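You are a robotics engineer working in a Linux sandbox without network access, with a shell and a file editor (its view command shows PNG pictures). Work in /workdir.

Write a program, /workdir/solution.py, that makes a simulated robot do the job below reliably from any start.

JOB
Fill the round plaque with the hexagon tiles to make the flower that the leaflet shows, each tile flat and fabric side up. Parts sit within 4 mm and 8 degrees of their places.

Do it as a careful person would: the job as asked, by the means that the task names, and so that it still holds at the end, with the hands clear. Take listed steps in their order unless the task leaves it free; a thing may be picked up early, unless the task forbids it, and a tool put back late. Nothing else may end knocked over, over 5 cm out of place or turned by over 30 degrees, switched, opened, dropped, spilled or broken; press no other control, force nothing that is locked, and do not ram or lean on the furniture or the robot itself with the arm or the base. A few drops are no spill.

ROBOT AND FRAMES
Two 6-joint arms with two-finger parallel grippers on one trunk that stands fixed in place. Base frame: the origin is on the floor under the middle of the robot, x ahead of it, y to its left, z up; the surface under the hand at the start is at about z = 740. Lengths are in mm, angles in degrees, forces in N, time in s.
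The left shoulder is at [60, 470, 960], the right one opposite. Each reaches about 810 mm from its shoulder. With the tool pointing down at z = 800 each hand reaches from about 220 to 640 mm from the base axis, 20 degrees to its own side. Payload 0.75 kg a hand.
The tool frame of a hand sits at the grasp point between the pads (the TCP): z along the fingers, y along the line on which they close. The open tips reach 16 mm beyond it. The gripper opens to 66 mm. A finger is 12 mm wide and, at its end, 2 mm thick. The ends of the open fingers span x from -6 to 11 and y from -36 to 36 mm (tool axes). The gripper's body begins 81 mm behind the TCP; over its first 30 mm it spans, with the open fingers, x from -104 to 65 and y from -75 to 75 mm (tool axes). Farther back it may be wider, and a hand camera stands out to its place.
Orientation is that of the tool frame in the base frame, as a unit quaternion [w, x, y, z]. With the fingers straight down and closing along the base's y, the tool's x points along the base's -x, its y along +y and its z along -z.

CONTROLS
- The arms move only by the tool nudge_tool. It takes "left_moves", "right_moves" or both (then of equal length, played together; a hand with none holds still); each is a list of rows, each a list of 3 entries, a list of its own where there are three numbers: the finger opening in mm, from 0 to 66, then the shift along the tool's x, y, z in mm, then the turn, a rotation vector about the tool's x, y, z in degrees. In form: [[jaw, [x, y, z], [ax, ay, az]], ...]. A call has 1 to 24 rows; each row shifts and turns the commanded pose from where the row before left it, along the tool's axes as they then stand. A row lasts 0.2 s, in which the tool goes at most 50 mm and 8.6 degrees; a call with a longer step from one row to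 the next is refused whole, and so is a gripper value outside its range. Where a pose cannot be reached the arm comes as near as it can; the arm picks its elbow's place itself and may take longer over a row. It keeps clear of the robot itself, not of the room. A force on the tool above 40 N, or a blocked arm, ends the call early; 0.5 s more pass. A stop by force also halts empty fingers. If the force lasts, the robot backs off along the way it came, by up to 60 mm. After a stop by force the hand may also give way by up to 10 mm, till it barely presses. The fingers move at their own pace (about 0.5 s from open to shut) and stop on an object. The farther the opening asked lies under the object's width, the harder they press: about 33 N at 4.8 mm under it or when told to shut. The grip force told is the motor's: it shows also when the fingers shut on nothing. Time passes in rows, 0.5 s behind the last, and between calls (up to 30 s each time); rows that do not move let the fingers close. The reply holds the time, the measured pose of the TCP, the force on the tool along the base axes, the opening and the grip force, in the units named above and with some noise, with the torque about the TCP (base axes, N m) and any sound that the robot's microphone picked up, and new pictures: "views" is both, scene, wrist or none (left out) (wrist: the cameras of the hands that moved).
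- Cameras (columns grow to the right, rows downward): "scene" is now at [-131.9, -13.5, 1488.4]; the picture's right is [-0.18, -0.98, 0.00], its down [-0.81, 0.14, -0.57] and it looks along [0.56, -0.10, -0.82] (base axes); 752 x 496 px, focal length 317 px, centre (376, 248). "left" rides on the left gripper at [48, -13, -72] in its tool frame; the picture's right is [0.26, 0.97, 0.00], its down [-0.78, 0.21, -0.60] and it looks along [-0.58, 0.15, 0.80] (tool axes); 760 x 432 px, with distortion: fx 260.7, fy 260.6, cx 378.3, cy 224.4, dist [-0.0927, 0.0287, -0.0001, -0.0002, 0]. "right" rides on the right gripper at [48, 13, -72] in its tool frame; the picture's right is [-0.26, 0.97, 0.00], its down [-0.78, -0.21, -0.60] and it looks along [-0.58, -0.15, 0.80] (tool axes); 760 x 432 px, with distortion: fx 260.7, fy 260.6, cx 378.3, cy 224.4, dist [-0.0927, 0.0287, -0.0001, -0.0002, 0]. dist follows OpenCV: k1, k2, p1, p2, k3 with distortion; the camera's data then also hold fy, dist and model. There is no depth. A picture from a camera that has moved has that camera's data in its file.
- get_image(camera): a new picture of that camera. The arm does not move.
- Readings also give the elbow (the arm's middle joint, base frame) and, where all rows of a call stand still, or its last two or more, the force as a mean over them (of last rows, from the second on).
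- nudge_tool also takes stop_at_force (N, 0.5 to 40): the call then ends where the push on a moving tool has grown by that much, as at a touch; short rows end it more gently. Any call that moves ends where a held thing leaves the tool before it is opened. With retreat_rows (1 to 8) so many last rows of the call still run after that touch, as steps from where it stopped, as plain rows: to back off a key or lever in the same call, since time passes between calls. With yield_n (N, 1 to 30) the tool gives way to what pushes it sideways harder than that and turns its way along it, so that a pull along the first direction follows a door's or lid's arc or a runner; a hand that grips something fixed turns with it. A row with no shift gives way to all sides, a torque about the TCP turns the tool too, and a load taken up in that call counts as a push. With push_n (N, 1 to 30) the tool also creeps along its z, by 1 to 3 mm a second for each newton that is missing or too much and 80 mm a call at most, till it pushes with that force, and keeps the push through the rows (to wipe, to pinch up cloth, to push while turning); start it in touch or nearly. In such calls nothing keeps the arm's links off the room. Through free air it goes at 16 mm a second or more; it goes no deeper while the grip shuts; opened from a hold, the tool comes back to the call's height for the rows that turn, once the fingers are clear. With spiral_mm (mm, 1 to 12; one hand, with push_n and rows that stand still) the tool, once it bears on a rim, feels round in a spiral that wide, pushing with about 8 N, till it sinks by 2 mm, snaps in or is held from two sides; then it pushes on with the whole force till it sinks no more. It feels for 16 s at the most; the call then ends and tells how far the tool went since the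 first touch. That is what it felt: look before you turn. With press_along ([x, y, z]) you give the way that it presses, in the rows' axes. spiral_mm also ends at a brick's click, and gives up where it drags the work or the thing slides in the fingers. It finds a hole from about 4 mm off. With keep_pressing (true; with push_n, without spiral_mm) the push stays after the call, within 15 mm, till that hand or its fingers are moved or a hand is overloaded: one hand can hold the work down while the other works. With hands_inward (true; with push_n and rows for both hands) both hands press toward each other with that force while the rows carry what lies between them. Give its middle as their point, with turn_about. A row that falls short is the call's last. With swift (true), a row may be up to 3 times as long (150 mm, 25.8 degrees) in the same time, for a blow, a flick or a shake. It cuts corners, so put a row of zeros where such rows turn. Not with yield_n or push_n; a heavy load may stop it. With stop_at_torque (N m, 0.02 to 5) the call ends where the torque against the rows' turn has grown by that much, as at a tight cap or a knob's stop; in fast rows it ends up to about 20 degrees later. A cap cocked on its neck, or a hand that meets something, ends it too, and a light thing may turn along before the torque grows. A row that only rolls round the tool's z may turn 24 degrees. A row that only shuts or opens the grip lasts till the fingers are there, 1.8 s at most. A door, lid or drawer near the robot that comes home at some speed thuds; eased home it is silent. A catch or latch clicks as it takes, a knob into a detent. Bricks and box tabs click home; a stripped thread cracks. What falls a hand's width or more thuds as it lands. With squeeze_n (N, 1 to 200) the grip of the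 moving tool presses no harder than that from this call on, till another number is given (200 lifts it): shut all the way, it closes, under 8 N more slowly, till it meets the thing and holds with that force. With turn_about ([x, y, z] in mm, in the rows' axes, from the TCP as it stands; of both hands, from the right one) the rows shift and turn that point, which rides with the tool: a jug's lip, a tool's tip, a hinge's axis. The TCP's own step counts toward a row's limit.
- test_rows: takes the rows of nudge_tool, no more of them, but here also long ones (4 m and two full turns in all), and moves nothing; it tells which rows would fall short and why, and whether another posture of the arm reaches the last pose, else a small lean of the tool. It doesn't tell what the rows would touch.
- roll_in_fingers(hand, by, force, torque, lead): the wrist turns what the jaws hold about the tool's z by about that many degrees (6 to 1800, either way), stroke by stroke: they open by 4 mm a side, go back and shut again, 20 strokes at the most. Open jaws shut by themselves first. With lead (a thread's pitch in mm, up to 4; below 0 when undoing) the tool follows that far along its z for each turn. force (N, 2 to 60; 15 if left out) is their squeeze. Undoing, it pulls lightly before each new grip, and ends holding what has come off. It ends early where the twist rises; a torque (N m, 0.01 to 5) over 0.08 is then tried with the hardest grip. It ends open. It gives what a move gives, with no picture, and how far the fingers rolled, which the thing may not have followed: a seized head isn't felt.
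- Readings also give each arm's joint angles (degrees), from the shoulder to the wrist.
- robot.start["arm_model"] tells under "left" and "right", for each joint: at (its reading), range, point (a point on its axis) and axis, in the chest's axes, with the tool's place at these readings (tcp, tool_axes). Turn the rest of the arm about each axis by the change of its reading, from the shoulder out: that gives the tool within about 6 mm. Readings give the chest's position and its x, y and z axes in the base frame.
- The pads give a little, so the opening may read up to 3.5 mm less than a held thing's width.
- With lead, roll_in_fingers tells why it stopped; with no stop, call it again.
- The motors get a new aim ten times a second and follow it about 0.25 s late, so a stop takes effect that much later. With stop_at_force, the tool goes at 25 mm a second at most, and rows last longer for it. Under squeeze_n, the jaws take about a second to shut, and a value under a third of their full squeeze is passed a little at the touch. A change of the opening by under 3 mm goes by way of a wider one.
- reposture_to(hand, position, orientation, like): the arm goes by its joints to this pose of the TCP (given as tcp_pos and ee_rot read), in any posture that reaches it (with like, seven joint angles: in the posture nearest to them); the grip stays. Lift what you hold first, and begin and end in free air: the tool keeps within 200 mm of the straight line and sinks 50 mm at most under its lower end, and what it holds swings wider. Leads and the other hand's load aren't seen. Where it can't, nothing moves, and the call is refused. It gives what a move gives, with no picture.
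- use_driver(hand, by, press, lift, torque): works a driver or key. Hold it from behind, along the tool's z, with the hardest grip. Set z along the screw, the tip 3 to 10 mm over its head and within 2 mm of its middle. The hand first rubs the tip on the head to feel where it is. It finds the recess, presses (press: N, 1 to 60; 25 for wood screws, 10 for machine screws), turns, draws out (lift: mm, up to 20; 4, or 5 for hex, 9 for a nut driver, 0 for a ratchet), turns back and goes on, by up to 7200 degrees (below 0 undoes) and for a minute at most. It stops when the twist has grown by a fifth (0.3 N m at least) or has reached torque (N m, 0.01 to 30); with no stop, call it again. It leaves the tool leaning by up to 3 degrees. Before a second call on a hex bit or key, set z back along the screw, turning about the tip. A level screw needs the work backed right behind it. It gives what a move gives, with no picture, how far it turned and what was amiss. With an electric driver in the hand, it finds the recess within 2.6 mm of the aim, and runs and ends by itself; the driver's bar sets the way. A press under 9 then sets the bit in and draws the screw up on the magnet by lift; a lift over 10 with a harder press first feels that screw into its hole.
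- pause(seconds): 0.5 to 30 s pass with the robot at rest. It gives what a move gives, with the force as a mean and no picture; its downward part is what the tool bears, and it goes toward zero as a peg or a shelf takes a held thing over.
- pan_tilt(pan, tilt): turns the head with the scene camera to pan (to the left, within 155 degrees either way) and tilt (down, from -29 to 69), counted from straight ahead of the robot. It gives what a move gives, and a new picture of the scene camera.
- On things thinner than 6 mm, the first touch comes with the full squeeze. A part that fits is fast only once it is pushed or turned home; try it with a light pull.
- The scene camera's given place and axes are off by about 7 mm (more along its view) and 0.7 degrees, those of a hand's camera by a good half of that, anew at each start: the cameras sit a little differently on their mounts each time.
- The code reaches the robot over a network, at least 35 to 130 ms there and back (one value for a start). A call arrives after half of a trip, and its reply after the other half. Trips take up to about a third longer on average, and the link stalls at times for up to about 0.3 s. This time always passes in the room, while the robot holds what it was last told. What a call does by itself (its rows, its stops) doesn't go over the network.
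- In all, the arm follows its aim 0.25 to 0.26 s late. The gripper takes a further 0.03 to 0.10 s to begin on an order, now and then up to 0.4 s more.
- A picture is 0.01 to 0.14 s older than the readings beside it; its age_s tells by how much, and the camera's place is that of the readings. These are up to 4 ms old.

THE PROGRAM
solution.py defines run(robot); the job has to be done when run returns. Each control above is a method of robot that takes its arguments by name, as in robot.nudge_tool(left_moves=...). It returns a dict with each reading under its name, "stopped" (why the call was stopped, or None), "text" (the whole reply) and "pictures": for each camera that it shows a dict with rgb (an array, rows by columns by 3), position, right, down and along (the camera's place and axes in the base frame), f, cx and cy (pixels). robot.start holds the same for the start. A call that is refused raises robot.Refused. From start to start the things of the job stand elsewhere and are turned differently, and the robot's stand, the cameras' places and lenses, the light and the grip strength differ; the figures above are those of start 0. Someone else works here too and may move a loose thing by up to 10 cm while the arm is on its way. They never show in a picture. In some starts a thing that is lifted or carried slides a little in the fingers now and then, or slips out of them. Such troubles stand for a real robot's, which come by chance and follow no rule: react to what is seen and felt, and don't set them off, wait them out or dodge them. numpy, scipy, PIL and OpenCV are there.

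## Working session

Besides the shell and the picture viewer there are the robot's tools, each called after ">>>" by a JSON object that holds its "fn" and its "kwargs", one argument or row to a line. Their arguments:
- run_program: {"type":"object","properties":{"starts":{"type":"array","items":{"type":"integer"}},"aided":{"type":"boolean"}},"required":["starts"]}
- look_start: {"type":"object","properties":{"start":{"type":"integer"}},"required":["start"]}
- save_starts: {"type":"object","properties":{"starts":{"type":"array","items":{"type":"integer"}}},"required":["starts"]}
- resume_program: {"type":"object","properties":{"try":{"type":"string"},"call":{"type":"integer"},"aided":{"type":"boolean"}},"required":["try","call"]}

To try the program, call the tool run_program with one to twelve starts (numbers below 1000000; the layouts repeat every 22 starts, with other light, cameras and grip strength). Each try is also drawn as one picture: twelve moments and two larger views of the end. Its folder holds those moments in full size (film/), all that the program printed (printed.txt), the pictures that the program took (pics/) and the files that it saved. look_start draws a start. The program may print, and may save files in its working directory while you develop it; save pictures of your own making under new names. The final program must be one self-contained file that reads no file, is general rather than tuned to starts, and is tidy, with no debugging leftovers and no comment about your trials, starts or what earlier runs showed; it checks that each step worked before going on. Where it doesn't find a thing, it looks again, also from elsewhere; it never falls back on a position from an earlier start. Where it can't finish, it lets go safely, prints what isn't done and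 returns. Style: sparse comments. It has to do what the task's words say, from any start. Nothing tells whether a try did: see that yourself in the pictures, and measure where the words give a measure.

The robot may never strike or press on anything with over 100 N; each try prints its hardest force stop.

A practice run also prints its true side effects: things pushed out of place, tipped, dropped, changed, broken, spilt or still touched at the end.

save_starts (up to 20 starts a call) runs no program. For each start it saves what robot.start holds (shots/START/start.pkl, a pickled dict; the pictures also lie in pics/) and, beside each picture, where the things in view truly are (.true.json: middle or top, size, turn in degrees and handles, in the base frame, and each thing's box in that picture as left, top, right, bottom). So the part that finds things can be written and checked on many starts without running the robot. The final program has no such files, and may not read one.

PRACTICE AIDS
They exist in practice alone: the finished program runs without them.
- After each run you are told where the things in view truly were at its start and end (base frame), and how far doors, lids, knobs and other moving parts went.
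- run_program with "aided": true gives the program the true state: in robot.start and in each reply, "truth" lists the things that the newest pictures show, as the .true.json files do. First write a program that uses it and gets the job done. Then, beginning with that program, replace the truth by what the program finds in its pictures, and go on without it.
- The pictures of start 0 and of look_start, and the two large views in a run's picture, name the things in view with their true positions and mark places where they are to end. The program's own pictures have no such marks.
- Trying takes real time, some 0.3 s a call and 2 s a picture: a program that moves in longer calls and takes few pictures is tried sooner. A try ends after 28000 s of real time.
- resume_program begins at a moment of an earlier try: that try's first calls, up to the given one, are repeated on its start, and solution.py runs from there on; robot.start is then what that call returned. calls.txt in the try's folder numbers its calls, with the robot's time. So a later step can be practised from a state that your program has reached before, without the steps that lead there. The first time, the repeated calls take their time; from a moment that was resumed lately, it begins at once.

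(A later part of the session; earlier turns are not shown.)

```bash
cd /workdir && cat p/3_arm.py p/4_table.py
```

```text
# ---------------------------------------------------------------- the arms

UPPER_ARM, FOREARM, HAND = np.array([59.55, 0.0, 300.0]), 300.0, 199.75
JOINT_RANGE = np.array([[-90, -60, 13.5, -40, 4, -40], [110, 69, 170, 174, 120, 174]])
OPEN = 66.0
FINGERTIP = np.array([-0.54, 0.0, 16.0])  # the corner that is lowest when the tool leans
TRAVEL_Z, SWING_RADIUS = 835.0, 620.0


def tool_at(fingertip, heading, lean=35):
    return pose(fingertip, leaning(heading, lean * DEG)) @ pose(-FINGERTIP)


class Arm:
    """One arm with its hand and camera. Poses are true ones: the readings' errors are taken out."""

    def __init__(self, robot, side):
        self.robot, self.side = robot, side
        self.inward = 1 if side == "right" else -1
        self.shoulder = np.array([60.0, -470.0 * self.inward, 960.0])
        self.signs = np.array([self.inward, 1, 1, self.inward, 1, self.inward])
        right = unit(np.array([-0.2557 * self.inward, 0.9667, 0]))
        down = unit(np.cross([-0.5767, -0.1527 * self.inward, 0.8025], right))
        self.mount = pose((48.4, 12.8 * self.inward, -72.4), np.c_[right, down, np.cross(right, down)])
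        self.offsets = np.zeros(6)
        self.trim = np.zeros((3, 6))
        self.cast = None
        self.command = None
        self.parked = False
        self.held = None
        self.jaw = OPEN
        self.read(robot.start)

    def chain(self, joints):
        """The tool's pose at these joint angles, and how it moves with each of them."""
        upper = about_z(joints[0]) @ about_y(joints[1])
        fore = upper @ about_y(joints[2])
        hand = fore @ about_z(joints[3]) @ about_y(joints[4])
        elbow = self.shoulder + upper @ UPPER_ARM
        wrist = elbow + fore[:, 2] * FOREARM
        place = wrist + hand[:, 2] * HAND
        axes = np.array([UP, upper[:, 1], upper[:, 1], fore[:, 2], hand[:, 1], hand[:, 2]])
        levers = place - np.array([self.shoulder, self.shoulder, elbow, wrist, wrist, wrist])
        return pose(place, hand @ about_z(joints[5])), np.hstack([np.cross(axes, levers), axes]).T

    def forward(self, joints):
        return self.chain(joints)[0]

    def posture(self, tool):
        """The joint readings that put the tool at this pose."""
        wrist = tool[:3, 3] - tool[:3, 2] * HAND - self.shoulder
        upper, kink = length(UPPER_ARM), np.arctan2(UPPER_ARM[0], UPPER_ARM[2])
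        bend = np.arccos(np.clip((wrist @ wrist - upper ** 2 - FOREARM ** 2) / (2 * upper * FOREARM), -1, 1))
        swing = np.arctan2(wrist[1], wrist[0])
        pitch = (np.arctan2(length(wrist[:2]), wrist[2]) - kink
                 - np.arctan2(FOREARM * np.sin(bend), upper + FOREARM * np.cos(bend)))
        hand = (about_z(swing) @ about_y(pitch + bend + kink)).T @ tool[:3, :3]
        return wrap(np.array([swing, pitch, bend + kink, np.arctan2(hand[1, 2], hand[0, 2]), tilt_of(hand),
                              np.arctan2(hand[2, 1], -hand[2, 0])]) - self.offsets)

    def leeway(self, *tools):
        """How many degrees the joints stay from their limits at these poses; below zero if out of reach."""
        angles = np.array([self.posture(tool) for tool in tools]) * self.signs / DEG
        return min((angles - JOINT_RANGE[0]).min(), (JOINT_RANGE[1] - angles).min())

    def solve(self, tool):
        if self.leeway(tool) < -0.8:
            raise Setback(f"the {self.side} arm cannot reach")
        return self.posture(tool)

    def bearing(self, place):
        return np.arctan2(place[1] - self.shoulder[1], place[0] - self.shoulder[0])

    def reach(self, place):
        return length(place[..., :2] - self.shoulder[:2])

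    def read(self, reply):
        """Take in a reply. The tool's reading is finer than the joints', so it refines them."""
        joints = np.array(reply[self.side + "_joint angles"])[[0, 1, 3, 4, 5, 6]] * self.signs * DEG
        tool, slopes = self.chain(joints)
        turn = Rotation.from_quat(np.roll(reply[self.side + "_ee_rot"], -1)) * Rotation.from_matrix(tool[:3, :3].T)
        miss = np.r_[reply[self.side + "_tcp_pos"] - tool[:3, 3], turn.as_rotvec()]
        weighted = slopes.T / np.repeat([0.12, 0.1 * DEG], 3) ** 2
        self.joints = joints + np.linalg.solve(weighted @ slopes + np.eye(6) / (0.04 * DEG) ** 2, weighted @ miss)
        self.opening = reply[self.side + "_gripper_width"]
        if reply.get("stopped") or any("out of reach" in key for key in reply):
            self.command = self.forward(self.joints)
            raise Setback((reply.get("stopped") or f"the {self.side} arm fell short").split(";")[0])

    @property
    def tool(self):
        return self.forward(self.joints + self.offsets)

    def call(self, control, **arguments):
        try:
            return control(**arguments)
        except self.robot.Refused as refusal:
            self.command = self.forward(self.joints)
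            raise Setback(f"a move was refused ({refusal})") from refusal

    def nudge(self, rows, **options):
        reply = self.call(self.robot.nudge_tool, **{self.side + "_moves": rows}, **options)
        self.read(reply)
        return reply

    def look(self):
        reply = self.nudge([[self.jaw, [0, 0, 0], [0, 0, 0]]], views="wrist")
        picture = reply["pictures"][self.side]
        self.cast = colour_cast(picture["rgb"], self.cast)
        view = View(picture, self.tool @ self.mount, self.cast)
        view.hide(finger_bodies(self.tool, self.opening, 2.0 if self.held else 0.7))
        return view

    def aim(self, joints, way):
        """The command that brings the joints here, moving that way, against their sag and friction."""
        tool = self.forward(joints)
        out = self.reach(tool[:3, 3] - tool[:3, 2] * HAND)
        sag = np.array([0, 0.0025 * out, 0.5, 0, 0, 0])
        friction = np.array([0.17, 0.2 + 0.0014 * out, 0.42, 0.12, 0.22, 0.1])
        return joints + (way * friction - sag) * DEG + self.trim[way, range(6)]

    def repose(self, joints):
        command = self.forward(joints)
        quaternion = np.roll(Rotation.from_matrix(command[:3, :3]).as_quat(), 1)
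        reply = self.call(self.robot.reposture_to, hand=self.side, position=command[:3, 3].tolist(),
                          orientation=quaternion.tolist(), like=np.insert(joints * self.signs / DEG, 2, 0).tolist())
        self.command = command
        self.read(reply)

    def play(self, commands):
        rows = []
        for command in commands:
            start, twist = self.command, to_twist(inverse(self.command) @ command)
            count = int(max(length(twist[:3]) / 49, length(twist[3:]) / (8.4 * DEG))) + 1
            for part in np.arange(1, count + 1) / count:
                step = to_twist(inverse(self.command) @ start @ from_twist(twist * part))
                shift, turn = step[:3].round(1), (step[3:] / DEG).round(2)
                rows.append([self.jaw, shift.tolist(), turn.tolist()])
                self.command = self.command @ from_twist(np.r_[shift, turn * DEG])
        for first in range(0, len(rows), 24):
            self.nudge(rows[first:first + 24])

    def between(self, start, end, part):
        """A pose on the way from start to end that swings about the shoulder."""
        bearings = [self.bearing(frame[:3, 3]) for frame in (start, end)]
        first, last = (inverse(pose(self.shoulder, about_z(b))) @ frame for b, frame in zip(bearings, (start, end)))
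        bearing = bearings[0] + part * (bearings[1] - bearings[0])
        return pose(self.shoulder, about_z(bearing)) @ first @ from_twist(part * to_twist(inverse(first) @ last))

    def move(self, *stops, stride=30.0):
        """Go through these poses, by at most the stride in each row."""
        commands, tool, before = [], self.tool, self.joints
        for stop in stops:
            twist = to_twist(inverse(tool) @ stop)
            count = int(np.ceil(max(length(twist[:3]) / stride, length(twist[3:]) / (6.5 * DEG)) - 1e-6))
            for k in range(count):
                joints = self.solve(self.between(tool, stop, (k + 1) / count))
                commands.append(self.forward(self.aim(joints, np.sign(joints - before).astype(int))))
                before = joints
            tool = stop
        self.parked = False
        self.play(commands + commands[-1:])

    def travel(self, goal):
        """Rise, swing round drawn in clear of the leaflet, and come to the goal."""
        def drawn_in(tool, height):
            place = tool[:3, 3]
            return shifted(tool, max(height - place[2], 0) * UP
                           - max(self.reach(place) - SWING_RADIUS, 0) * toward(self.bearing(place)))

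        tool = self.tool
        raised = shifted(tool, max(TRAVEL_Z - 10 - tool[2, 3], 0) * UP)
        over = shifted(goal, max(TRAVEL_Z - 10 - goal[2, 3], 0) * UP)
        swing = [drawn_in(tool, TRAVEL_Z), drawn_in(goal, np.clip(tool[2, 3], TRAVEL_Z, 890))]
        self.move(raised, *(swing if apart(tool, goal) > 100 else ()), over, goal)

    def step(self, goal):
        """One short, exact move in free air. What it misses by teaches the joints' friction."""
        joints = self.solve(goal)
        way = (np.sign(joints - self.joints) * (abs(joints - self.joints) > 0.015 * DEG)).astype(int)
        self.repose(self.aim(joints, way))
        self.trim[way, range(6)] += 0.25 * abs(way) * np.clip(joints - self.joints, -0.2 * DEG, 0.2 * DEG)
        self.trim = np.clip(self.trim, -0.5 * DEG, 0.5 * DEG)

    def settle(self, goal, within, height):
        for _ in range(6):
            miss = carry(goal, FINGERTIP) - carry(self.tool, FINGERTIP)
            if length(miss[:2]) < within and abs(miss[2]) < height:
                return
            self.step(goal)

    def set_jaw(self, jaw):
        self.jaw = jaw
        self.play([self.forward(self.aim(self.joints, np.zeros(6, int)))] * 3)

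    def park(self):
        if self.parked:
            return
        bearing = -25 * DEG * self.inward
        goal = pose(self.shoulder + 400 * toward(bearing) + 30 * UP, leaning(bearing + 40 * DEG * self.inward, 35 * DEG))
        if self.command is None:
            self.repose(self.solve(goal))
        else:
            self.move(shifted(self.tool, max(TRAVEL_Z - self.tool[2, 3], 0) * UP),
                      pose(self.shoulder + 450 * toward(self.bearing(self.tool[:3, 3])) - 20 * UP,
                           leaning(self.bearing(self.tool[:3, 3]) + 40 * DEG * self.inward, 35 * DEG)), goal, stride=40)
        self.parked = True


# ---------------------------------------------------------------- what is where

HAND_BODY = np.array([(x, y, z) for x, width in ((-104, 24), (-75, 24), (-40, 75), (0, 75), (30, 75), (65, 35))
                      for y in np.linspace(-width, width, 5) for z in ((-96, -125) if x < -90 else (-81, -111))])
RIM_CELLS = np.unique([(cell + PITCH * side).round(1) for cell, beyond in zip(CELLS, BEYOND)
                       for side, other in zip(SIDES, beyond) if other is None], axis=0)


def across(points):
    """How far points lie from the middle of a hexagon, measured across its flats."""
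    return (points @ SIDES.T).max(-1)


def finger_points(opening, backs):
    return np.vstack([finger_section(opening, back, sign) for back in backs for sign in (-1, 1)])


def shows_no(view, colour, place, radius):
    """True if the place is in full sight and has nothing of that colour."""
    rgb, clear = view.sample(place + np.arange(0, radius, 6)[:, None, None] * SIDES)
    return clear.all() and likeness(chroma(rgb), colour).mean() < 0.05


class Table:
    """All that is known of the plaque, the tiles and the room around them."""

    def __init__(self):
        self.plaque = None
        self.laid = {}
        self.loose = []
        self.false_leads = []
        self.plan = self.clutter = self.bare = None

    def seat(self, cell):
        return self.plaque @ self.laid.get(cell, pose(CELLS[cell]))

    def on_plaque(self, tile):
        return apart(tile.frame, self.plaque) < PLAQUE_RADIUS + 10

    def open_cells(self, colour=None):
        return [cell for cell, own in enumerate(CELL_COLOURS) if cell not in self.laid and colour in (None, own)]

    def survey(self, view):
        """Take the loose tiles, the clutter and the bare places from a picture of the whole table."""
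        middle = Plan(view, RIM_Z - 4).plaque()
        if middle is not None and apart(pose(middle), self.plaque) > 15:
            self.plaque = pose((*middle[:2], RIM_Z), self.plaque[:3, :3])
        plan = self.plan = Plan(view, MAT_Z + HALF + 2)
        bright = plan.rgb.max(-1)
        plain = (abs(plan.tint) < 0.17) & (bright > 0.35 * np.median(bright)) & plan.seen
        known = plan.near(self.plaque[:3, 3], PLAQUE_RADIUS + 28)
        around = cv2.filter2D(np.float32(plain | known), -1, ring_kernel(36, 52, plan.step))
        spots = [(strength + around[plan.index(tile.frame[:3, 3])]
                  - 0.3 * sum(apart(tile.frame, lead) < 40 for lead in self.false_leads), tile)
                 for strength, tile in plan.spots(0.2)]
        self.loose = []
        for strength, tile in sorted(spots, key=lambda spot: -spot[0]):
            count = sum(other.colour == tile.colour for other in self.loose)
            if strength > 0.95 and count < len(self.open_cells(tile.colour)) and not self.on_plaque(tile):
                self.loose.append(tile)
                known |= plan.near(tile.frame[:3, 3], 44)
        things = cv2.morphologyEx(np.uint8(~plain & ~known), cv2.MORPH_OPEN, np.ones((5, 5)))
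        things = cv2.morphologyEx(things, cv2.MORPH_CLOSE, np.ones((9, 35)))
        self.clutter = cv2.distanceTransform(1 - things, cv2.DIST_L2, 5) * plan.step
        smooth, disc = cv2.blur(bright, (3, 3)), np.uint8(ring_kernel(0, 42, plan.step) > 0)
        self.bare = (cv2.erode(smooth * plain, disc) > 0.85 * cv2.dilate(smooth, disc)) & (self.clutter > 90)

    def find_plaque(self, view):
        start = pose((*self.plaque[:2, 3], RIM_Z), about_z(yaw_of(self.plaque)))
        found = fit_plaque(view, start, self.laid, (8, 8, 3, 0.5, 0.5, 4), (12, 6, 3, 2))
        middle = Plan(view, RIM_Z, 4.0).plaque() if found.share < 0.55 else None
        for turn in () if middle is None else (0, -10, 10, -20, 20, -30, 30):
            start = pose(middle, about_z(yaw_of(self.plaque) + turn * DEG))
            other = fit_plaque(view, start, self.laid, (20, 20, 3, 0.5, 0.5, 8), (25, 15, 8, 4, 2, 2))
            found = other if other.hits > found.hits + 3 else found
        if found.share < 0.4 or found.hits < 25:
            raise Setback("the plaque is not where it was")
        self.plaque = found.frame

    def check_cell(self, view, cell):
        """Note how the tile lies in this cell. True if it is seen to lie flat on the floor there."""
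        colour, covered = CELL_COLOURS[cell], covered_sides(cell, self.laid)
        free = fit_tile(view, colour, self.seat(cell), (3, 3, 3, 3, 3, 4), (10, 6, 3, 2), covered)
        if free.share < 0.55 or free.hits < 20:
            return False
        seat = inverse(self.plaque @ pose(CELLS[cell])) @ free.frame
        vague = max(length(view.eye - free.frame[:3, 3]) / 135, 1) ** 2
        amiss = max(length(seat[:2, 3]) / 8, seat[2, 3] / (2.2 * vague),
                    tilt_of(seat) / (8 * DEG), abs(yaw_of(seat)) / (8 * DEG))
        if amiss < 1:
            start = self.plaque @ pose(CELLS[cell] + seat[:3, 3] * [1, 1, 0], about_z(yaw_of(seat)))
            flat = fit_tile(view, colour, start, (2, 2, 0.02, 0.02, 0.02, 2), (4, 2), covered)
            self.laid[cell] = inverse(self.plaque) @ flat.frame
            self.loose = [tile for tile in self.loose if apart(tile.frame, flat.frame) > 20]
        elif amiss > 1.6 and free.share > 0.7 and free.hits > 32:
            self.laid.pop(cell, None)
        return amiss < 1

    def is_laid(self, colour, found):
        """True if the tile found is one of those laid. One that has clearly left its cell no longer is."""
        for cell in list(self.laid):
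            off = found.frame[:3, 3] - self.seat(cell)[:3, 3]
            if CELL_COLOURS[cell] == colour and length(off[:2]) < 35 and off[2] < 8:
                if length(off[:2]) < 8 or found.share < 0.7 or found.hits < 32:
                    return True
                del self.laid[cell]
        return False

    def notice(self, view, middle, radius):
        """Bring what is known of the tiles about a place up to date. Gives the loose ones seen."""
        seen = []
        for _, spot in Plan(view, MAT_Z + HALF + 4, 2.0, middle[:2], (radius + 60,) * 2).spots(0.25):
            if apart(spot.frame, pose(middle)) > radius:
                continue
            sight = unit(spot.frame[:3, 3] - view.eye)
            if any(CELL_COLOURS[cell] == spot.colour
                   and length(np.cross(self.seat(cell)[:3, 3] + 6 * UP - view.eye, sight)) < 10 for cell in self.laid):
                continue
            raised = apart(spot.frame, self.plaque) < PLAQUE_RADIUS + 30
            found = locate(view, spot, (MAT_Z + 6, RIM_Z + 2, RIM_Z + 16) if raised else (MAT_Z + 6,))
            if found.share > 0.5 and found.hits > (25 if raised else 18) and not self.is_laid(spot.colour, found):
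                seen.append(Tile(spot.colour, found.frame))
        self.loose = seen + [tile for tile in self.loose if not shows_no(view, tile.colour, tile.frame[:3, 3], 31)
                             and not any(new.colour == tile.colour and apart(new.frame, tile.frame) < 35 for new in seen)]
        return seen

    def review(self, view):
        """Go over all cells in a view of the plaque, and note the tiles that lie loose on it."""
        self.find_plaque(view)
        doubtful = [cell for cell in range(len(CELLS)) if not self.check_cell(view, cell)]
        self.notice(view, self.plaque[:3, 3], PLAQUE_RADIUS + 40)
        for cell in doubtful:
            seat = self.seat(cell)
            buried = any(apart(tile.frame, seat) < 45 and tile.frame[2, 3] > seat[2, 3] + 6 for tile in self.loose)
            if not buried and shows_no(view, CELL_COLOURS[cell], seat[:3, 3] + HALF * UP, 7):
                self.laid.pop(cell, None)

    def room(self, tool, opening, ignore=None):
        """How far the hand is from everything but the tile ignored; below zero it would touch."""
        fingers = finger_points(opening, (0, 4, 8, 13, 19, 26, 35, 48))
        points = carry(tool, np.vstack([fingers, HAND_BODY]))
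        body = np.arange(len(points)) >= len(fingers)
        local = carry(inverse(self.plaque), points)
        outside = length(local[:, :2]) - PLAQUE_RADIUS
        inside = np.where(outside < -12, across(local[:, None] - RIM_CELLS).min(1) - (PITCH - WALL), -np.inf)
        gaps = [np.max([outside, inside, local[:, 2]], 0), np.maximum(outside, local[:, 2] + RECESS),
                np.where(body, points[:, 2] - MAT_Z, np.inf),
                np.where(points[:, 2] < 900, (self.clutter[self.plan.index(points)] - 25) / 4 + 4, np.inf)]
        for frame in [tile.frame for tile in self.loose if tile is not ignore] + [self.seat(cell) for cell in self.laid]:
            if apart(frame, tool) < 200:
                local = carry(inverse(frame), points)
                gaps.append(np.maximum(across(local) - APOTHEM, abs(local[:, 2]) - HALF))
        return (np.min(gaps, 0) - 4 * body).min()

    def entry(self, cell, most):
        """The shift from a cell's middle that leaves most room for a tile to go in."""
        steps = np.linspace(-most, most, 25)
        shifts = np.array([(x, y, 0) for x in steps for y in steps if np.hypot(x, y) <= most])
        crowding = 0.02 * length(shifts)
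        for side, other in zip(SIDES, BEYOND[cell]):
            if other is None:
                crowding += np.exp(2 * (shifts @ side - (WALL - APOTHEM)))
            elif other in self.laid:
                gap = (self.laid[other][:3, 3] - CELLS[cell]) @ side - 2 * APOTHEM
                crowding += np.exp(2 * (shifts @ side - gap))
        return shifts[crowding.argmin()]

    def jutting(self):
        """The cells whose tiles stand out into an open cell farther in."""
        def juts(cell):
            inner = [other for other in BEYOND[cell] if other is not None and RADII[other] < RADII[cell] - 20]
            return (inner and not any(other in self.laid for other in inner)
                    and length(self.laid[cell][:2, 3]) < RADII[cell] - 1.6)

        return list(filter(juts, self.laid))
```

```bash
cd /workdir && cat p/5_job.py
```

```text
# ---------------------------------------------------------------- the job

SHUT, EASED, READY = 38.0, 52.0, 58.0
GRIP_DEPTH = 7.5
MAX_PULL = 44.0
# Lean of the tool, how far behind the tile's middle it grips, and what that costs.
GRIPS = ((35, 0, 0), (40, 0, 0.5), (28, 0, 1.5), (40, 5, 2), (42, 9, 4), (46, 12, 9))


class Job:
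    def __init__(self, robot):
        self.robot = robot
        self.arms = [Arm(robot, "left"), Arm(robot, "right")]
        self.table = Table()
        self.scene_shift = np.zeros(3)
        self.pulled = np.zeros(3)
        self.setbacks = 0
        self.chance = np.random.default_rng(0)

    def use(self, arm):
        for other in self.arms:
            if other is not arm:
                other.park()

    def nearest(self, frame):
        return sorted(self.arms, key=lambda arm: arm.reach(frame[:3, 3]))

    # ------------------------------------------------------------ looking

    def scene(self):
        self.use(None)
        picture = self.robot.pan_tilt(pan=(0, 8, -8)[self.setbacks // 3 % 3], tilt=48)["pictures"]["scene"]
        axes = np.c_[picture["right"], picture["down"], picture["along"]]
        return View(picture, pose(picture["position"] + self.scene_shift, axes), colour_cast(picture["rgb"]))

    def hover(self, arm, place, height, short=15.0):
        """Take a picture from so far short of a place, or from as near as is safe."""
        bearing = arm.bearing(place)
        over = (*(arm.shoulder + np.clip(arm.reach(place) - short, 340, 660) * toward(bearing))[:2], height)
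        asides = np.roll((35, 25, 50, 15), -(self.setbacks // 2))
        tools = [tool_at(over, bearing + aside * DEG * arm.inward) for aside in asides]
        tools = [tool for tool in tools if arm.leeway(tool) > 2]
        if not tools:
            raise Setback(f"the {arm.side} arm cannot reach")
        self.use(arm)
        arm.jaw = OPEN
        arm.travel(max(tools, key=lambda tool: min(self.table.room(tool, OPEN), 3)))
        return arm.look()

    def calibrate(self):
        """Find each camera's mount from the fingers, and the joints' offsets from views of the plaque."""
        middle = Plan(self.scene(), RIM_Z - 4).plaque()
        if middle is None:
            raise Setback("no plaque is to be seen")
        sights = []
        for index, arm in enumerate(self.arms):
            self.use(arm)
            mounts, far = [], min(arm.reach(middle), 670)
            for reach, swing, aside, height in ((far - 10, 0, 25, 880), (far - 80, 3, 60, 850),
                                                (far - 80, -3, 20, 850), (far + 10, 0, 20, 825)):
                bearing = arm.bearing(middle) + swing * DEG * arm.inward
                over = arm.shoulder + (reach - 5 * self.setbacks) * toward(bearing)
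                arm.travel(tool_at((*over[:2], height), bearing + aside * DEG * arm.inward))
                view = arm.look()
                fingers = fit_fingers(view, arm.tool, arm.opening)
                if fingers.share > 0.7 - 0.04 * self.setbacks:
                    mounts.append(to_twist(inverse(fingers.frame) @ arm.tool))
                    view.hide(finger_bodies(fingers.frame, arm.opening))
                starts = [place for place in (Plan(view, RIM_Z, 4.0).plaque(), middle) if place is not None]
                found = max((fit_plaque(view, pose(place, about_z(turn * DEG)), {}, (30, 30, 20, 6, 6, 8),
                                        (25, 15, 8, 4, 2, 2)) for place in starts for turn in (0, -15, 15, 30)),
                            key=lambda found: found.hits)
                if found.share > 0.6 and found.hits > 60:
                    sights.append((index, arm.joints, inverse(view.frame) @ found.frame))
            if not mounts or sum(sight[0] == index for sight in sights) < 2:
                raise Setback(f"the {arm.side} camera does not show the plaque and the fingers well")
            arm.mount = from_twist(np.median(mounts, axis=0)) @ arm.mount

        def plaque(guess):
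            return pose((*guess[:2], RIM_Z), about_z(wrap(guess[2], 60) * DEG))

        def misses(guess):
            offsets, twists = guess[3:].reshape(2, 6), []
            for index, joints, sight in sights:
                arm = self.arms[index]
                seen = inverse(plaque(guess)) @ arm.forward(joints + offsets[index] * DEG) @ arm.mount @ sight
                twists.append(to_twist(squared(seen)) / np.repeat([0.5, 0.2 * DEG], 3))
            return np.r_[np.ravel(twists), (offsets / [1, 0.6, 0.6, 3, 2, 3]).ravel()]

        result = least_squares(misses, np.r_[middle[:2], np.zeros(13)], loss="soft_l1", f_scale=3)
        if abs(result.fun).max() > 14:
            raise Setback("the views of the plaque do not agree")
        for arm, offsets in zip(self.arms, result.x[3:].reshape(2, 6)):
            arm.offsets = offsets * DEG
        self.scene_shift[:2] += result.x[:2] - middle[:2]
        view = self.scene()
        self.table.plaque = plaque(result.x)
        self.table.survey(view)

    def inspect(self):
        for arm in sorted(self.arms, key=lambda arm: arm.parked):
            self.table.review(self.hover(arm, self.table.plaque[:3, 3], 850, 30))

    def search(self, colour):
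        """Look over the table with the hand cameras until a tile of this colour shows."""
        for arm in self.arms:
            for bearing, reach in ((55, 480), (30, 660), (25, 430), (0, 660), (-5, 430)):
                if any(tile.colour == colour for tile in self.table.loose):
                    return
                place = arm.shoulder + reach * toward(bearing * DEG * arm.inward)
                self.table.notice(self.hover(arm, place, 880, 50), place, 180)

    # ------------------------------------------------------------ planning

    def laying_pose(self, held, cell, turn, shift):
        return self.table.plaque @ pose(CELLS[cell] + shift, about_z(turn)) @ inverse(held)

    def turns_for(self, arm, held, cell):
        """The turns with which a tile held like this fits the cell, each with the arm's leeway."""
        upright = tool_at((0, 0, 0), 0.0, 36) @ held
        square = squared(upright)
        if cell is None or max(tilt_of(square), abs(yaw_of(square))) > 11 * DEG or carry(inverse(held), FINGERTIP)[2] < -2:
            return {}
        turns = np.array([60, 120, 0]) * DEG * arm.inward + yaw_of(upright) - yaw_of(square)
        return {turn: arm.leeway(*(self.laying_pose(held, cell, turn, lift * UP) for lift in (3, 45))) for turn in turns}

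    def laying_leeway(self, arm, cell, held=None):
        """The arm's leeway for laying a tile in the cell; if none is given, with the grip that reaches farthest."""
        if held is None:
            held = inverse(tool_at((-9, 0, HALF - GRIP_DEPTH), 0.0, 42))
        return max(self.turns_for(arm, held, cell).values(), default=-np.inf)

    def takers(self, cell):
        leeways = [self.laying_leeway(arm, cell) for arm in self.arms]
        return [arm for arm, leeway in zip(self.arms, leeways) if leeway >= min(5, max(leeways))]

    def grasp_for(self, arm, tile, cell, like=None):
        """The cheapest grasp of the tile as (cost, tool pose). One fit for laying it in the cell is preferred."""
        place, best = tile.frame[:3, 3], (np.inf, None)
        depth = GRIP_DEPTH + 4 * (self.setbacks > 1 and self.setbacks % 2 == 0)
        for turn in range(0, 360, 10):
            closing = tile.frame[:3, :3] @ toward((turn + 90) * DEG)
            heading = np.arctan2(-closing[0], closing[1])
            aside = wrap(heading - arm.bearing(place)) * arm.inward / DEG
            if not -5 < aside < 120:
                continue
            level = pose(place, np.c_[toward(heading), closing, np.cross(toward(heading), closing)])
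            least = {0: 0, 30: 20}.get(turn % 60, 26) + abs(aside - 40) / 30 + 10 * abs(closing[2])
            if like is None:
                least += self.chance.uniform(0, 3 * max(self.setbacks - 2, 0))
            else:
                least += (1 + 3 * self.setbacks) * (abs(like[:3, 1] @ closing) < 0.95)
            for lean, back, extra in GRIPS:
                cost = least + extra
                tool = level @ tool_at((-back * (turn % 60 == 0), 0, HALF - depth), 0.0, lean)
                if cost > best[0] or arm.leeway(tool, shifted(tool, 70 * UP)) < 0:
                    continue
                cost += 3 * max(2.5 - arm.leeway(tool), 0) + max(18 - arm.posture(tool)[4] / DEG, 0) / 3
                cost += 4 * max(3 - self.table.room(tool, READY, tile), 0)
                if turn % 60 == 0:
                    leeway = self.laying_leeway(arm, cell, inverse(tool) @ tile.frame)
                    cost += 1.5 * max(5 - leeway, 0) if leeway > 1.6 else 12
                if cost < best[0]:
                    best = cost, tool
        return best

    def next_task(self, colour):
        """Share the loose tiles of a colour out among its open cells, and choose a pair."""
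        table = self.table
        self.search(colour)
        tiles, cells = [tile for tile in table.loose if tile.colour == colour], table.open_cells(colour)
        if not tiles:
            raise Setback(f"no {colour} tile is to be seen")

        def cost(tile, cell):
            if table.on_plaque(tile):
                return apart(tile.frame, table.seat(cell)) * 10 - 5000
            reach = min(arm.reach(tile.frame[:3, 3]) for arm in self.takers(cell))
            return reach + 300 * (reach > 680)

        costs = np.array([[cost(tile, cell) for cell in cells] for tile in tiles])
        row, column = min(zip(*linear_sum_assignment(costs)), key=lambda pair: costs[pair])
        return tiles[row], cells[column]

    # ------------------------------------------------------------ handling tiles

    def follow(self, tile, found):
        if found.share < 0.5 or found.hits < 12 or apart(found.frame, tile.frame) > 20:
            raise Setback(f"the {tile.colour} tile is not where it was")
        tile.frame = found.frame

    def pick(self, arm, tile, cell):
        table, place = self.table, tile.frame[:3, 3]

        def choose(like=None):
            tool = self.grasp_for(arm, tile, cell, like)[1]
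            if tool is None:
                raise Setback(f"the {tile.colour} tile is out of reach")
            return tool

        side_view = self.hover(arm, place, 825, (65, 40)[self.setbacks // 2 % 2])
        seen = [other for other in table.notice(side_view, place, 125) if other.colour == tile.colour]
        if not seen:
            table.false_leads.append(tile.frame)
            raise Setback(f"the {tile.colour} tile is not where it was")
        tile = min(seen, key=lambda other: apart(other.frame, pose(place)))
        tool = choose()
        arm.travel(shifted(tool, 35 * UP))
        self.follow(tile, locate(arm.look(), tile, [tile.frame[2, 3]], side_view))
        grasp = inverse(tile.frame) @ choose(tool)
        arm.jaw = min(2 * abs(prism(APOTHEM, HALF) @ grasp[:3, 1]).max() + READY - 2 * APOTHEM, OPEN)
        arm.move(shifted(tile.frame @ grasp, 30 * UP), shifted(tile.frame @ grasp, 2 * UP), stride=8)
        self.follow(tile, fit_tile(arm.look(), tile.colour, tile.frame, (4, 4, 3, 1, 1, 6), (10, 5, 3, 2)))
        arm.settle(tile.frame @ grasp, 1.5, 0.8)
        table.loose.remove(tile)
        arm.held = Tile(tile.colour, inverse(arm.tool) @ tile.frame)
        arm.held.frame[1, 3] = 0
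        arm.set_jaw(SHUT)
        self.check_grip(arm)
        arm.move(shifted(arm.tool, max(TRAVEL_Z - 10 - arm.tool[2, 3], 25) * UP), stride=15)
        self.check_held(arm)

    def check_grip(self, arm):
        if arm.opening < SHUT + 2:
            arm.held = None
            raise Setback("the fingers hold no tile")

    def check_held(self, arm, least=0.5):
        """Measure how the tile sits in the fingers. Gives the view, with that tile masked."""
        view = arm.look()
        self.check_grip(arm)
        colour, frame = arm.held.colour, arm.tool @ arm.held.frame
        found = fit_tile(view, colour, frame, (2, 2, 1.5, 1.5, 1.5, 3), (6, 3, 2))
        if found.share < 0.75:
            starts = [frame @ from_twist(np.r_[0, 0, 0, pitch * DEG * arm.held.frame[1, :3]]) @ pose(axes=about_z(turn * DEG))
                      for pitch in (0, -15, 15) for turn in (0, -20, 20)]
            slid = max((fit_tile(view, colour, start, (6, 6, 5, 8, 8, 8), (20, 12, 6, 3, 2)) for start in starts),
                       key=lambda other: other.share * min(other.hits, 20))
            found = slid if slid.share > found.share + 0.08 else found
        if found.share > 0.5:
            arm.held.frame = inverse(arm.tool) @ found.frame
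        if found.share < least:
            raise Setback("the tile sits askew in the fingers")
        view.clear = view.without([carry(arm.tool @ arm.held.frame, prism(APOTHEM + 0.3, HALF))])
        return view

    def bare_place(self, arm, taker, cell, keep_off):
        """Where the arm can put its tile so that the taker can pick it up well: (tool pose, tile)."""
        table, held = self.table, arm.held
        places = table.plan.points[::4, ::4][table.bare[::4, ::4]]
        cost = 0.2 * length(places - arm.tool[:3, 3]) + 3 * np.maximum(abs(taker.reach(places) - 530) - 80, 0)
        cost += 50 * np.maximum(arm.reach(places) - 670, 0) + 50 * np.maximum(320 - places[:, 0], 0)
        for frame in (table.plaque, *keep_off):
            cost += 50 * np.maximum(PLAQUE_RADIUS + 50 - length(places[:, :2] - frame[:2, 3]), 0)
        for tile in table.loose:
            cost += 50 * np.maximum(80 - length(places[:, :2] - tile.frame[:2, 3]), 0)
        lean = min(range(22, 43, 2), key=lambda lean: tilt_of(tool_at((0, 0, 0), 0.0, lean) @ held.frame))
        options = []
        for index in cost.argsort()[:40]:
            for aside in (35, 20, 50, 65):
                tool = tool_at(places[index], arm.bearing(places[index]) + aside * DEG * arm.inward, lean)
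                tool = shifted(tool, (TABLE_Z - carry(tool @ held.frame, prism(APOTHEM, HALF))[:, 2].min()) * UP)
                if arm.leeway(tool, shifted(tool, 80 * UP)) > 6:
                    tile = Tile(held.colour, pose(places[index], about_z(yaw_of(tool @ held.frame))))
                    awkward = min(self.grasp_for(taker, tile, cell)[0], 40) + 4 * max(3 - table.room(tool, READY), 0)
                    options.append((cost[index] / 20 + awkward, tool, tile))
            if len(options) > 12:
                break
        if not options:
            raise Setback("there is no bare place for a tile")
        return min(options, key=lambda option: option[0])[1:]

    def set_down(self, arm, taker, cell=None, keep_off=()):
        for _ in range(3):
            tool, tile = self.bare_place(arm, taker, cell, keep_off)
            arm.travel(shifted(tool, 60 * UP))
            self.table.notice(self.check_held(arm, 0), tile.frame[:3, 3], 80)
            if all(apart(other.frame, tile.frame) > 58 for other in self.table.loose):
                arm.move(shifted(tool, 16 * UP), stride=12)
                arm.move(shifted(tool, 3 * UP), stride=4)
                self.release(arm, min(arm.opening + 14, OPEN))
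                self.table.loose.append(tile)
                return tile
        raise Setback("there is no bare place for a tile")

    def release(self, arm, opening):
        arm.held = None
        arm.set_jaw(opening)
        arm.move(shifted(arm.tool, 35 * UP), stride=12)

    def lay(self, arm, cell):
        table = self.table
        inner = None not in BEYOND[cell]
        brink = 2 * HALF if any(other in table.laid for other in BEYOND[cell]) else RECESS

        def tool(shift, lift):
            return self.laying_pose(arm.held.frame, cell, turn, shift + lift * UP)

        def lowest(turn):
            """How near the floor the tile can get before the fingers meet the rim or a neighbour."""
            return next((lift for lift in np.arange(3, 13, 0.5)
                         if table.room(self.laying_pose(arm.held.frame, cell, turn, lift * UP), EASED) > 0.7), 13)

        def measure():
            view = self.check_held(arm)
            table.find_plaque(view)
            if self.laying_leeway(arm, cell, arm.held.frame) < 0:
                raise Setback("the tile cannot be laid as it sits in the fingers")
            return view

        turns = self.turns_for(arm, arm.held.frame, cell)
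        turn = max(turns, key=lambda turn: min(turns[turn], 4) + (inner or lowest(turn) <= 5))
        arm.travel(tool(0, 40))
        view = measure()
        for other in BEYOND[cell]:
            if other in table.laid:
                table.check_cell(view, other)
        for attempt in range(6):
            low = lowest(turn)
            packs = inner or low <= 5
            entry = table.entry(cell, 2.5 if packs else 0.8) + 0.8 * (attempt > 1) * toward(2.1 * attempt)
            arm.move(tool(entry, brink + 4), stride=6)
            measure()
            arm.settle(tool(entry, brink + 2.5), 0.6, 1.5)
            arm.move(tool(entry, low), stride=3)
            measure()
            lift = (inverse(table.seat(cell)) @ arm.tool @ arm.held.frame)[2, 3]
            if lift < (RECESS - 2 if packs and not inner else 2 * HALF - 4.5):
                break
        else:
            raise Setback(f"the {arm.held.colour} tile does not go in")
        if not packs:
            arm.settle(tool(entry, low), 0.7, 2.0)
        elif RADII[cell]:
            arm.move(tool(unit(CELLS[cell] * [1, 1, 0]) * (2.2 if inner else 1.4), low), stride=1.5)
        self.release(arm, EASED)
        self.confirm(arm, cell)

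    def confirm(self, arm, cell):
        view = arm.look()
        self.table.laid.pop(cell, None)
        self.table.find_plaque(view)
        if not self.table.check_cell(view, cell):
            raise Setback(f"a {CELL_COLOURS[cell]} tile does not sit flat in its place")

    def deliver(self, tile, cell):
        """Bring a tile to its cell, by way of bare places where one grip or one arm cannot do it."""
        if self.table.on_plaque(tile):
            view = self.hover(self.nearest(tile.frame)[0], tile.frame[:3, 3], 828, 0)
            self.table.find_plaque(view)
            if self.table.check_cell(view, cell):
                return
        for _ in range(4):
            nearest = self.nearest(tile.frame)
            taker = min(self.takers(cell), key=nearest.index)
            arm = taker if taker.reach(tile.frame[:3, 3]) < 680 else nearest[0]
            self.pick(arm, tile, cell)
            if self.laying_leeway(arm, cell, arm.held.frame) > 0.8:
                self.lay(arm, cell)
                return
            tile = self.set_down(arm, taker, cell)
        raise Setback(f"no good grip on the {tile.colour} tile")

    def shove(self, edge, way, distance, depth):
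        """Push an upper edge along with shut fingers that reach so deep below it, all in the plaque's frame."""
        table, options = self.table, []
        for arm in self.arms:
            for aside in range(15, 80, 10):
                heading = arm.bearing(carry(table.plaque, edge)) + aside * DEG * arm.inward - yaw_of(table.plaque)
                tool = tool_at((0, 0, 0), heading)
                points = carry(tool, finger_points(0, np.arange(0, 20, 0.5)))
                points = points[points[:, 2] < depth]
                front = points[points @ way > (points @ way).max() - 0.5].mean(0)
                touch = shifted(tool, edge - front * [1, 1, 0] - depth * UP)
                path = [shifted(touch, by) for by in (40 * UP - 6 * way, -6 * way, distance * way, (distance - 4) * way)]
                if arm.leeway(*(table.plaque @ stop for stop in path)) > 1:
                    cost = arm.parked - toward(heading) @ way + 4 * max(2 - table.room(table.plaque @ path[1], 0), 0)
                    options.append((cost, arm, path))
        if not options:
            raise Setback("what is to be pushed is out of reach")
        _, arm, (above, start, end, back) = min(options, key=lambda option: option[0])
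        self.use(arm)
        arm.travel(table.plaque @ above)
        table.find_plaque(arm.look())
        arm.set_jaw(0.0)
        arm.move(table.plaque @ shifted(above, -10 * UP), table.plaque @ shifted(start, 2 * UP), stride=8)
        arm.settle(table.plaque @ start, 1.5, 1.0)
        arm.move(table.plaque @ end, stride=3)
        arm.move(table.plaque @ back, table.plaque @ shifted(back, 40 * UP), stride=10)
        arm.set_jaw(OPEN)
        return arm

    def snug(self, cell):
        """Push a tile outward into its place."""
        way, seat = unit(CELLS[cell] * [1, 1, 0]), self.table.laid[cell][:3, 3]
        edge = seat - way * min(APOTHEM / across(way), CORNER - 1) + (HALF - 2) * UP
        self.confirm(self.shove(edge, way, RADII[cell] - seat @ way + 2, 7.0), cell)

    # ------------------------------------------------------------ the plaque

    def least_leeway(self):
        return min((max(self.laying_leeway(arm, cell) for arm in self.arms) for cell in self.table.open_cells()),
                   default=np.inf)

    def crowding(self, plaque):
        return [tile for tile in self.table.loose
                if apart(tile.frame, plaque) < min(PLAQUE_RADIUS + 42, apart(tile.frame, self.table.plaque))]

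    def best_pull(self):
        """The least pull that brings all open cells well within reach: (corner cell to grip at, distance)."""
        table, options = self.table, []
        plaque = table.plaque
        for corner in range(6):
            way = plaque[:3, :3] @ SIDES[corner] * [1, 1, 0]
            if way[0] > -0.5 or (corner in table.laid and BEYOND[corner][corner - 3] in table.laid):
                continue
            for distance in range(6, 130, 2):
                table.plaque = goal = shifted(plaque, distance * way)
                leeway = self.least_leeway()
                table.plaque = plaque
                cost = distance + 10 * len(self.crowding(goal)) + 6 * max(9 - leeway, 0) + 1000 * (leeway < 2.5)
                options.append((cost + 200 * (length(self.pulled + distance * way) > MAX_PULL), corner, distance))
                if leeway > 9:
                    break
        if not options:
            raise Setback("a cell is out of reach")
        return min(options)[1:]

    def bring_near(self):
        """Slide the plaque nearer by its rim."""
        table = self.table
        corner, distance = self.best_pull()
        way = table.plaque[:3, :3] @ SIDES[corner] * [1, 1, 0]
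        track = [shifted(table.plaque, part * distance * way) for part in (0.5, 1)]
        for tile in self.crowding(track[-1]):
            arm = self.nearest(tile.frame)[0]
            self.pick(arm, tile, None)
            self.set_down(arm, arm, keep_off=track)
        width = PLAQUE_RADIUS - 2 * PITCH + (APOTHEM if corner in table.laid else -WALL)
        opening = min(width + 18, OPEN)

        def grip(arm):
            return table.plaque @ tool_at((PLAQUE_RADIUS - width / 2) * SIDES[corner] - 6 * UP,
                                          (30 + 60 * corner - 90 * arm.inward) * DEG)

        arms = [arm for arm in self.nearest(shifted(table.plaque, PLAQUE_RADIUS * way))
                if arm.leeway(*(shifted(grip(arm), by) for by in (0, 50 * UP, (distance + 20) * way))) > 3]
        if not arms:
            raise Setback("the plaque is out of reach")
        arm = max(arms, key=lambda arm: min(table.room(grip(arm), opening), 1))
        self.use(arm)
        arm.jaw = opening
        arm.travel(shifted(grip(arm), 50 * UP))
        expected = table.plaque
        table.find_plaque(arm.look())
        if apart(table.plaque, expected) > 15:
            raise Setback("the plaque is not where it was")
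        arm.move(shifted(grip(arm), 30 * UP), shifted(grip(arm), 2 * UP), stride=8)
        arm.settle(grip(arm), 1.5, 0.8)
        arm.set_jaw(width - 8)
        start, before, lead = arm.tool, table.plaque, 0.0
        for _ in range(3):
            rest = distance - (arm.tool[:3, 3] - start[:3, 3]) @ way
            if rest > 1.5:
                lead = min(lead + rest, distance + 20)
                arm.move(shifted(start, lead * way), stride=4)
        self.release(arm, opening)
        self.track_plaque(arm, before, distance * way)

    def track_plaque(self, arm, before, shift):
        self.table.plaque = shifted(before, shift)
        self.table.find_plaque(self.hover(arm, self.table.plaque[:3, 3], 850))
        self.pulled += (self.table.plaque[:3, 3] - before[:3, 3]) * [1, 1, 0]

    def put_back(self):
        """Push the plaque back toward where it stood, if it was pulled far."""
        for _ in range(5):
            if length(self.pulled) < MAX_PULL + 3:
                return
            before, distance = self.table.plaque, min(length(self.pulled), 45)
            way = -unit(self.pulled @ before[:3, :3] * [1, 1, 0])
            self.track_plaque(self.shove(-PLAQUE_RADIUS * way, way, distance, 13.0), before, -distance * unit(self.pulled))
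        raise Setback("the plaque does not go back")

    # ------------------------------------------------------------ the course of the work

    def lay_next(self):
        table = self.table
        for cell in table.jutting():
            self.snug(cell)
        if self.least_leeway() < (1.7 if self.pulled.any() or table.laid else 6):
            self.bring_near()
        if table.open_cells():
            self.deliver(*self.next_task(CELL_COLOURS[table.open_cells()[0]]))

    def let_go(self):
        for arm in self.arms:
            if not arm.parked and arm.command is not None:
                arm.set_jaw(arm.jaw)
                if arm.held and arm.opening > SHUT + 2:
                    self.set_down(arm, arm)
                else:
                    self.release(arm, min(arm.jaw + 16, OPEN))

    def persist(self, step):
        """Do a step. After a setback let go, look at everything afresh and try it again."""
        for self.setbacks in range(10):
            try:
                if self.setbacks and self.table.plaque is not None:
                    self.let_go()
                    self.table.survey(self.scene())
                    self.inspect()
                return step()
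            except Setback as setback:
                print(f"Looking again: {setback}.")
        raise Setback("too many setbacks in a row")

    def work(self):
        self.persist(self.calibrate)
        for _ in range(2 * len(CELLS)):
            self.persist(self.lay_next)
            if not self.table.open_cells():
                self.persist(self.inspect)
            if not self.table.open_cells():
                break
        self.persist(self.put_back)


def run(robot):
    job = Job(robot)
    try:
        job.work()
    except Setback as setback:
        print(f"Giving up: {setback}.")
        job.let_go()
    job.use(None)
    if job.table.open_cells():
        print("Not done:", ", ".join(CELL_COLOURS[cell] for cell in job.table.open_cells()))
```

```bash
cd /workdir && cat p/dev.py ed.py sm.sh sh.sh st.py; ls; ls runs 2>/dev/null | tail -30
```

```text
import pickle as _pk, time as _tm
np.set_printoptions(precision=2,suppress=True,linewidth=220)
_LOG=[]
_DBG=open('dbg.txt','w')
def dbg(*a): print(len(_LOG)-1,*[round(float(x),2) if isinstance(x,(float,np.floating)) else x for x in a],file=_DBG,flush=True)
def tw(T): return to_twist(T)/[1,1,1,DEG,DEG,DEG]
class _Log:
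    def __init__(s,robot):
        s.r=robot; s.start=robot.start; s.Refused=robot.Refused; s.add('start',{},robot.start)
    def add(s,n,k,r):
        _LOG.append((n,k,r if isinstance(r,str) else dict(r,pictures={c:dict(p,rgb=cv2.imencode('.png',p['rgb'],[cv2.IMWRITE_PNG_COMPRESSION,1])[1] if n=='start' else None) for c,p in r.get('pictures',{}).items()})))
    def __getattr__(s,n):
        def f(**k):
            try: r=getattr(s.r,n)(**k)
            except s.Refused as e:
                s.add(n,k,str(e)); dbg('REFUSED',n,e); raise
            s.add(n,k,r); return r
        return f
def F(v,n=1): return '['+' '.join(f'{x:.{n}f}' for x in np.ravel(v))+']'
def P(T): return F(T[:3,3])+f' y{wrap(yaw_of(T),60*DEG)/DEG:.1f} t{tilt_of(T)/DEG:.1f}'
def _hook(cls,name,before=None,after=None):
    old=getattr(cls,name) if cls else globals()[name]
    def new(*a,**k):
        if before: before(*a,**k)
        try: r=old(*a,**k)
        except Setback as e:
            if not hasattr(e,'seen'): e.seen=1; dbg('SETBACK',name,e,_FIT[0] and f'{_FIT[0].hits:.0f} {_FIT[0].share:.2f}')
            raise
        if after: after(r,*a,**k)
        return r
    if cls: setattr(cls,name,new)
    else: globals()[name]=new
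_FIT=[None]
def _q(): return f'h{_FIT[0].hits:.0f} s{_FIT[0].share:.2f}'
_hook(None,'fit',None,lambda r,*a,**k:_FIT.__setitem__(0,r))
for _n in ('move','step'): _hook(Arm,_n,None,lambda r,s,*a,n=_n,**k:dbg('    ',s.side[0],n,_LOG[-1][2].get('time_s'),F(carry(a[-1],FINGERTIP)),'err',F(carry(s.tool,FINGERTIP)-carry(a[-1],FINGERTIP)),'F',_LOG[-1][2].get(s.side+'_wrist_force'),s.opening))
for _n in ('look','set_jaw'): _hook(Arm,_n)
_hook(None,'locate',None,lambda r,v,t,h,w=None:dbg('   locate' if w is None else '   LOC2',t.colour,P(r.frame),f'h{r.hits:.0f} s{r.share:.2f}'))
_hook(Table,'survey',None,lambda r,s,v:dbg('SURVEY',len(s.loose),*[t.colour[0]+F(t.frame[:2,3],0) for t in s.loose]))
_hook(Table,'find_plaque',None,lambda r,s,v:dbg('  plaque',P(s.plaque),_q(),*[('off '+P(pose(-CELLS[_CELL[0]])@inverse(s.plaque)@a.tool@a.held.frame)) for a in _JOB[0].arms if a.held]))
def _cc(r,s,v,c):
    f=_FITS[0]
    if f.hits>8: dbg('   cell',c,bool(r),P(pose(-CELLS[c])@inverse(s.plaque)@f.frame),f'h{f.hits:.0f} s{f.share:.2f} d{length(v.eye-f.frame[:3,3]):.0f}')
_FITS=[]
_hook(None,'fit',None,lambda r,*a,**k:_FITS.append(r))
_hook(Table,'check_cell',lambda *a:_FITS.clear(),_cc)
_JOB=[None];_CELL=[0]
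_hook(Job,'calibrate',lambda s:_JOB.__setitem__(0,s),lambda r,s:dbg('CAL',P(s.table.plaque),*[F(a.offsets/DEG) for a in s.arms],F(s.scene_shift)))
_hook(Job,'pick',lambda s,a,t,c:dbg('PICK',a.side,t.colour,P(t.frame),c))
_hook(Job,'follow',None,lambda r,s,t,f:dbg('  follow',P(t.frame),f'h{f.hits:.0f} s{f.share:.2f}'))
_hook(Job,'check_held',None,lambda r,s,a,*b:dbg('  held',F(tw(tool_at((0,0,0),0.,35)@a.held.frame@pose(axes=about_z(-(yaw_of(tool_at((0,0,0),0.,35)@a.held.frame)/60/DEG).round()*60*DEG)))),_q(),a.opening))
_hook(Job,'lay',lambda s,a,c:(_CELL.__setitem__(0,c),dbg('LAY',a.side,c,CELL_COLOURS[c])),lambda r,s,a,c:dbg('LAID',c,P(pose(-CELLS[c])@s.table.laid[c]),_q()))
_hook(Job,'set_down',None,lambda r,s,a,*b,**k:dbg('SETDOWN',a.side,P(r.frame)))
_hook(Job,'best_pull',None,lambda r,*a:dbg('PULL',r))
for _n in ('deliver','bring_near','next_task'): _hook(Job,_n)
for _n in ('inspect','let_go','snug','put_back'): _hook(Job,_n,lambda s,*a,n=_n:dbg(n.upper(),*a),lambda r,s,*a,n=_n:dbg(n.upper(),'done',s.table.open_cells(),F(s.pulled)))
_hook(None,'least_squares',None,lambda r,*a,**k:dbg('CALRES',abs(r.fun).max(),len(r.fun)//6-2))
import copy as _cp
_SNAP={}
def _snap(v,a):
    t=_JOB[0].table
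    _SNAP[len(_LOG)-1]=dict(side=a.side,frame=v.frame,cast=a.cast,tool=a.tool,opening=a.opening,plaque=t.plaque,laid=dict(t.laid),loose=[(x.colour,x.frame) for x in t.loose],held=a.held and (a.held.colour,a.held.frame.copy()),cell=_CELL[0],by=[f.name for f in __import__('traceback').extract_stack() if f.name not in('new','_snap')][-4:])
_hook(Arm,'look',None,_snap)
_run=run
def run(robot):
    try: _run(_Log(robot))
    finally: _pk.dump(_LOG,open('log.pkl','wb')); _pk.dump(_SNAP,open('snap.pkl','wb'))
class Ed:
    def __init__(s,f): s.f='/workdir/p/'+f; s.s=open(s.f).read()
    def r(s,a,b):
        assert s.s.count(a)==1,(s.s.count(a),a); s.s=s.s.replace(a,b); open(s.f,'w').write(s.s); return s
    def between(s,a,b,new):
        i=s.s.index(a); j=s.s.index(b,i) if b else len(s.s); s.s=s.s[:i]+new+s.s[j:]; open(s.f,'w').write(s.s); return s
for d in runs/$1_*; do echo "== $d"; grep -E "${2:-CAL|PULL|SETDOWN|SETBACK|REFUSED}" $d/dbg.txt | cut -c1-${3:-150}; done
awk -v a=$2 -v b=$3 '$1>=a && $1<=b' runs/$1/dbg.txt | cut -c1-${5:-140} | grep -vE "cell [0-9]* False|${4:-XXX}"
import sys,glob,re,numpy as np
from off import CELLS,CELL_COLOURS,F
rows={}
for d in sorted(sum([glob.glob(f'runs/{a}_*') for a in sys.argv[1:]],[])):
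    offs=None
    for l in open(d+'/dbg.txt'):
        w=l.split()
        if w[1]=='LAY': offs=[]; c=int(w[3])
        if w[1]=='plaque' and 'off' in w and offs is not None: offs.append(np.array(re.findall(r'off \[(.*?)\]',l)[0].split(),float))
        if w[1]=='LAID':
            o=np.array(re.findall(r'\[(.*?)\]',l)[0].split(),float); u=CELLS[c][:2]/(np.hypot(*CELLS[c][:2])+1e-9)+[c==18,0]
            rows.setdefault(CELL_COLOURS[c],[]).append((o[:2]@u,abs(o[0]*u[1]-o[1]*u[0]),abs(float(re.findall(r' y(\S+)',l)[0])),len(offs),offs[-1][2],float(w[-1][1:])))
for k,v in rows.items():
    v=np.array(v); print(k,len(v),*[n+F(np.percentile(v[:,i],[0,10,50,90,100]),2 if i==5 else 1) for i,n in enumerate(('out','side','yaw','looks','z','share'))])
an1.py
an2.py
an3.py
an4.py
an5.py
an6.py
an7.py
dbg.txt
ds.py
ed.py
ev.py
ev2.py
final.py
mk.sh
off.py
p
pics
pv.py
replay.py
runs
sh.sh
shots
sm.sh
solution.py
src
st.py
start0
t1.py
t10.py
t11.py
t12.py
t13.py
t2.py
t3.py
t4.py
t5.py
t6.py
t7.py
t8.py
t9.py
tmp
tools.py
v1.py
002_start1
003_start0
004_start11
004_start2
004_start7
004_start8
005_start0
006_start0
007_start0
008_start0
009_start0
010_start0
011_start0
012_start1
012_start2
012_start3
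012_start4
012_start5
012_start6
014_start1
014_start3
014_start4
015_start1
015_start10
015_start11
015_start12
015_start7
015_start8
015_start9
```

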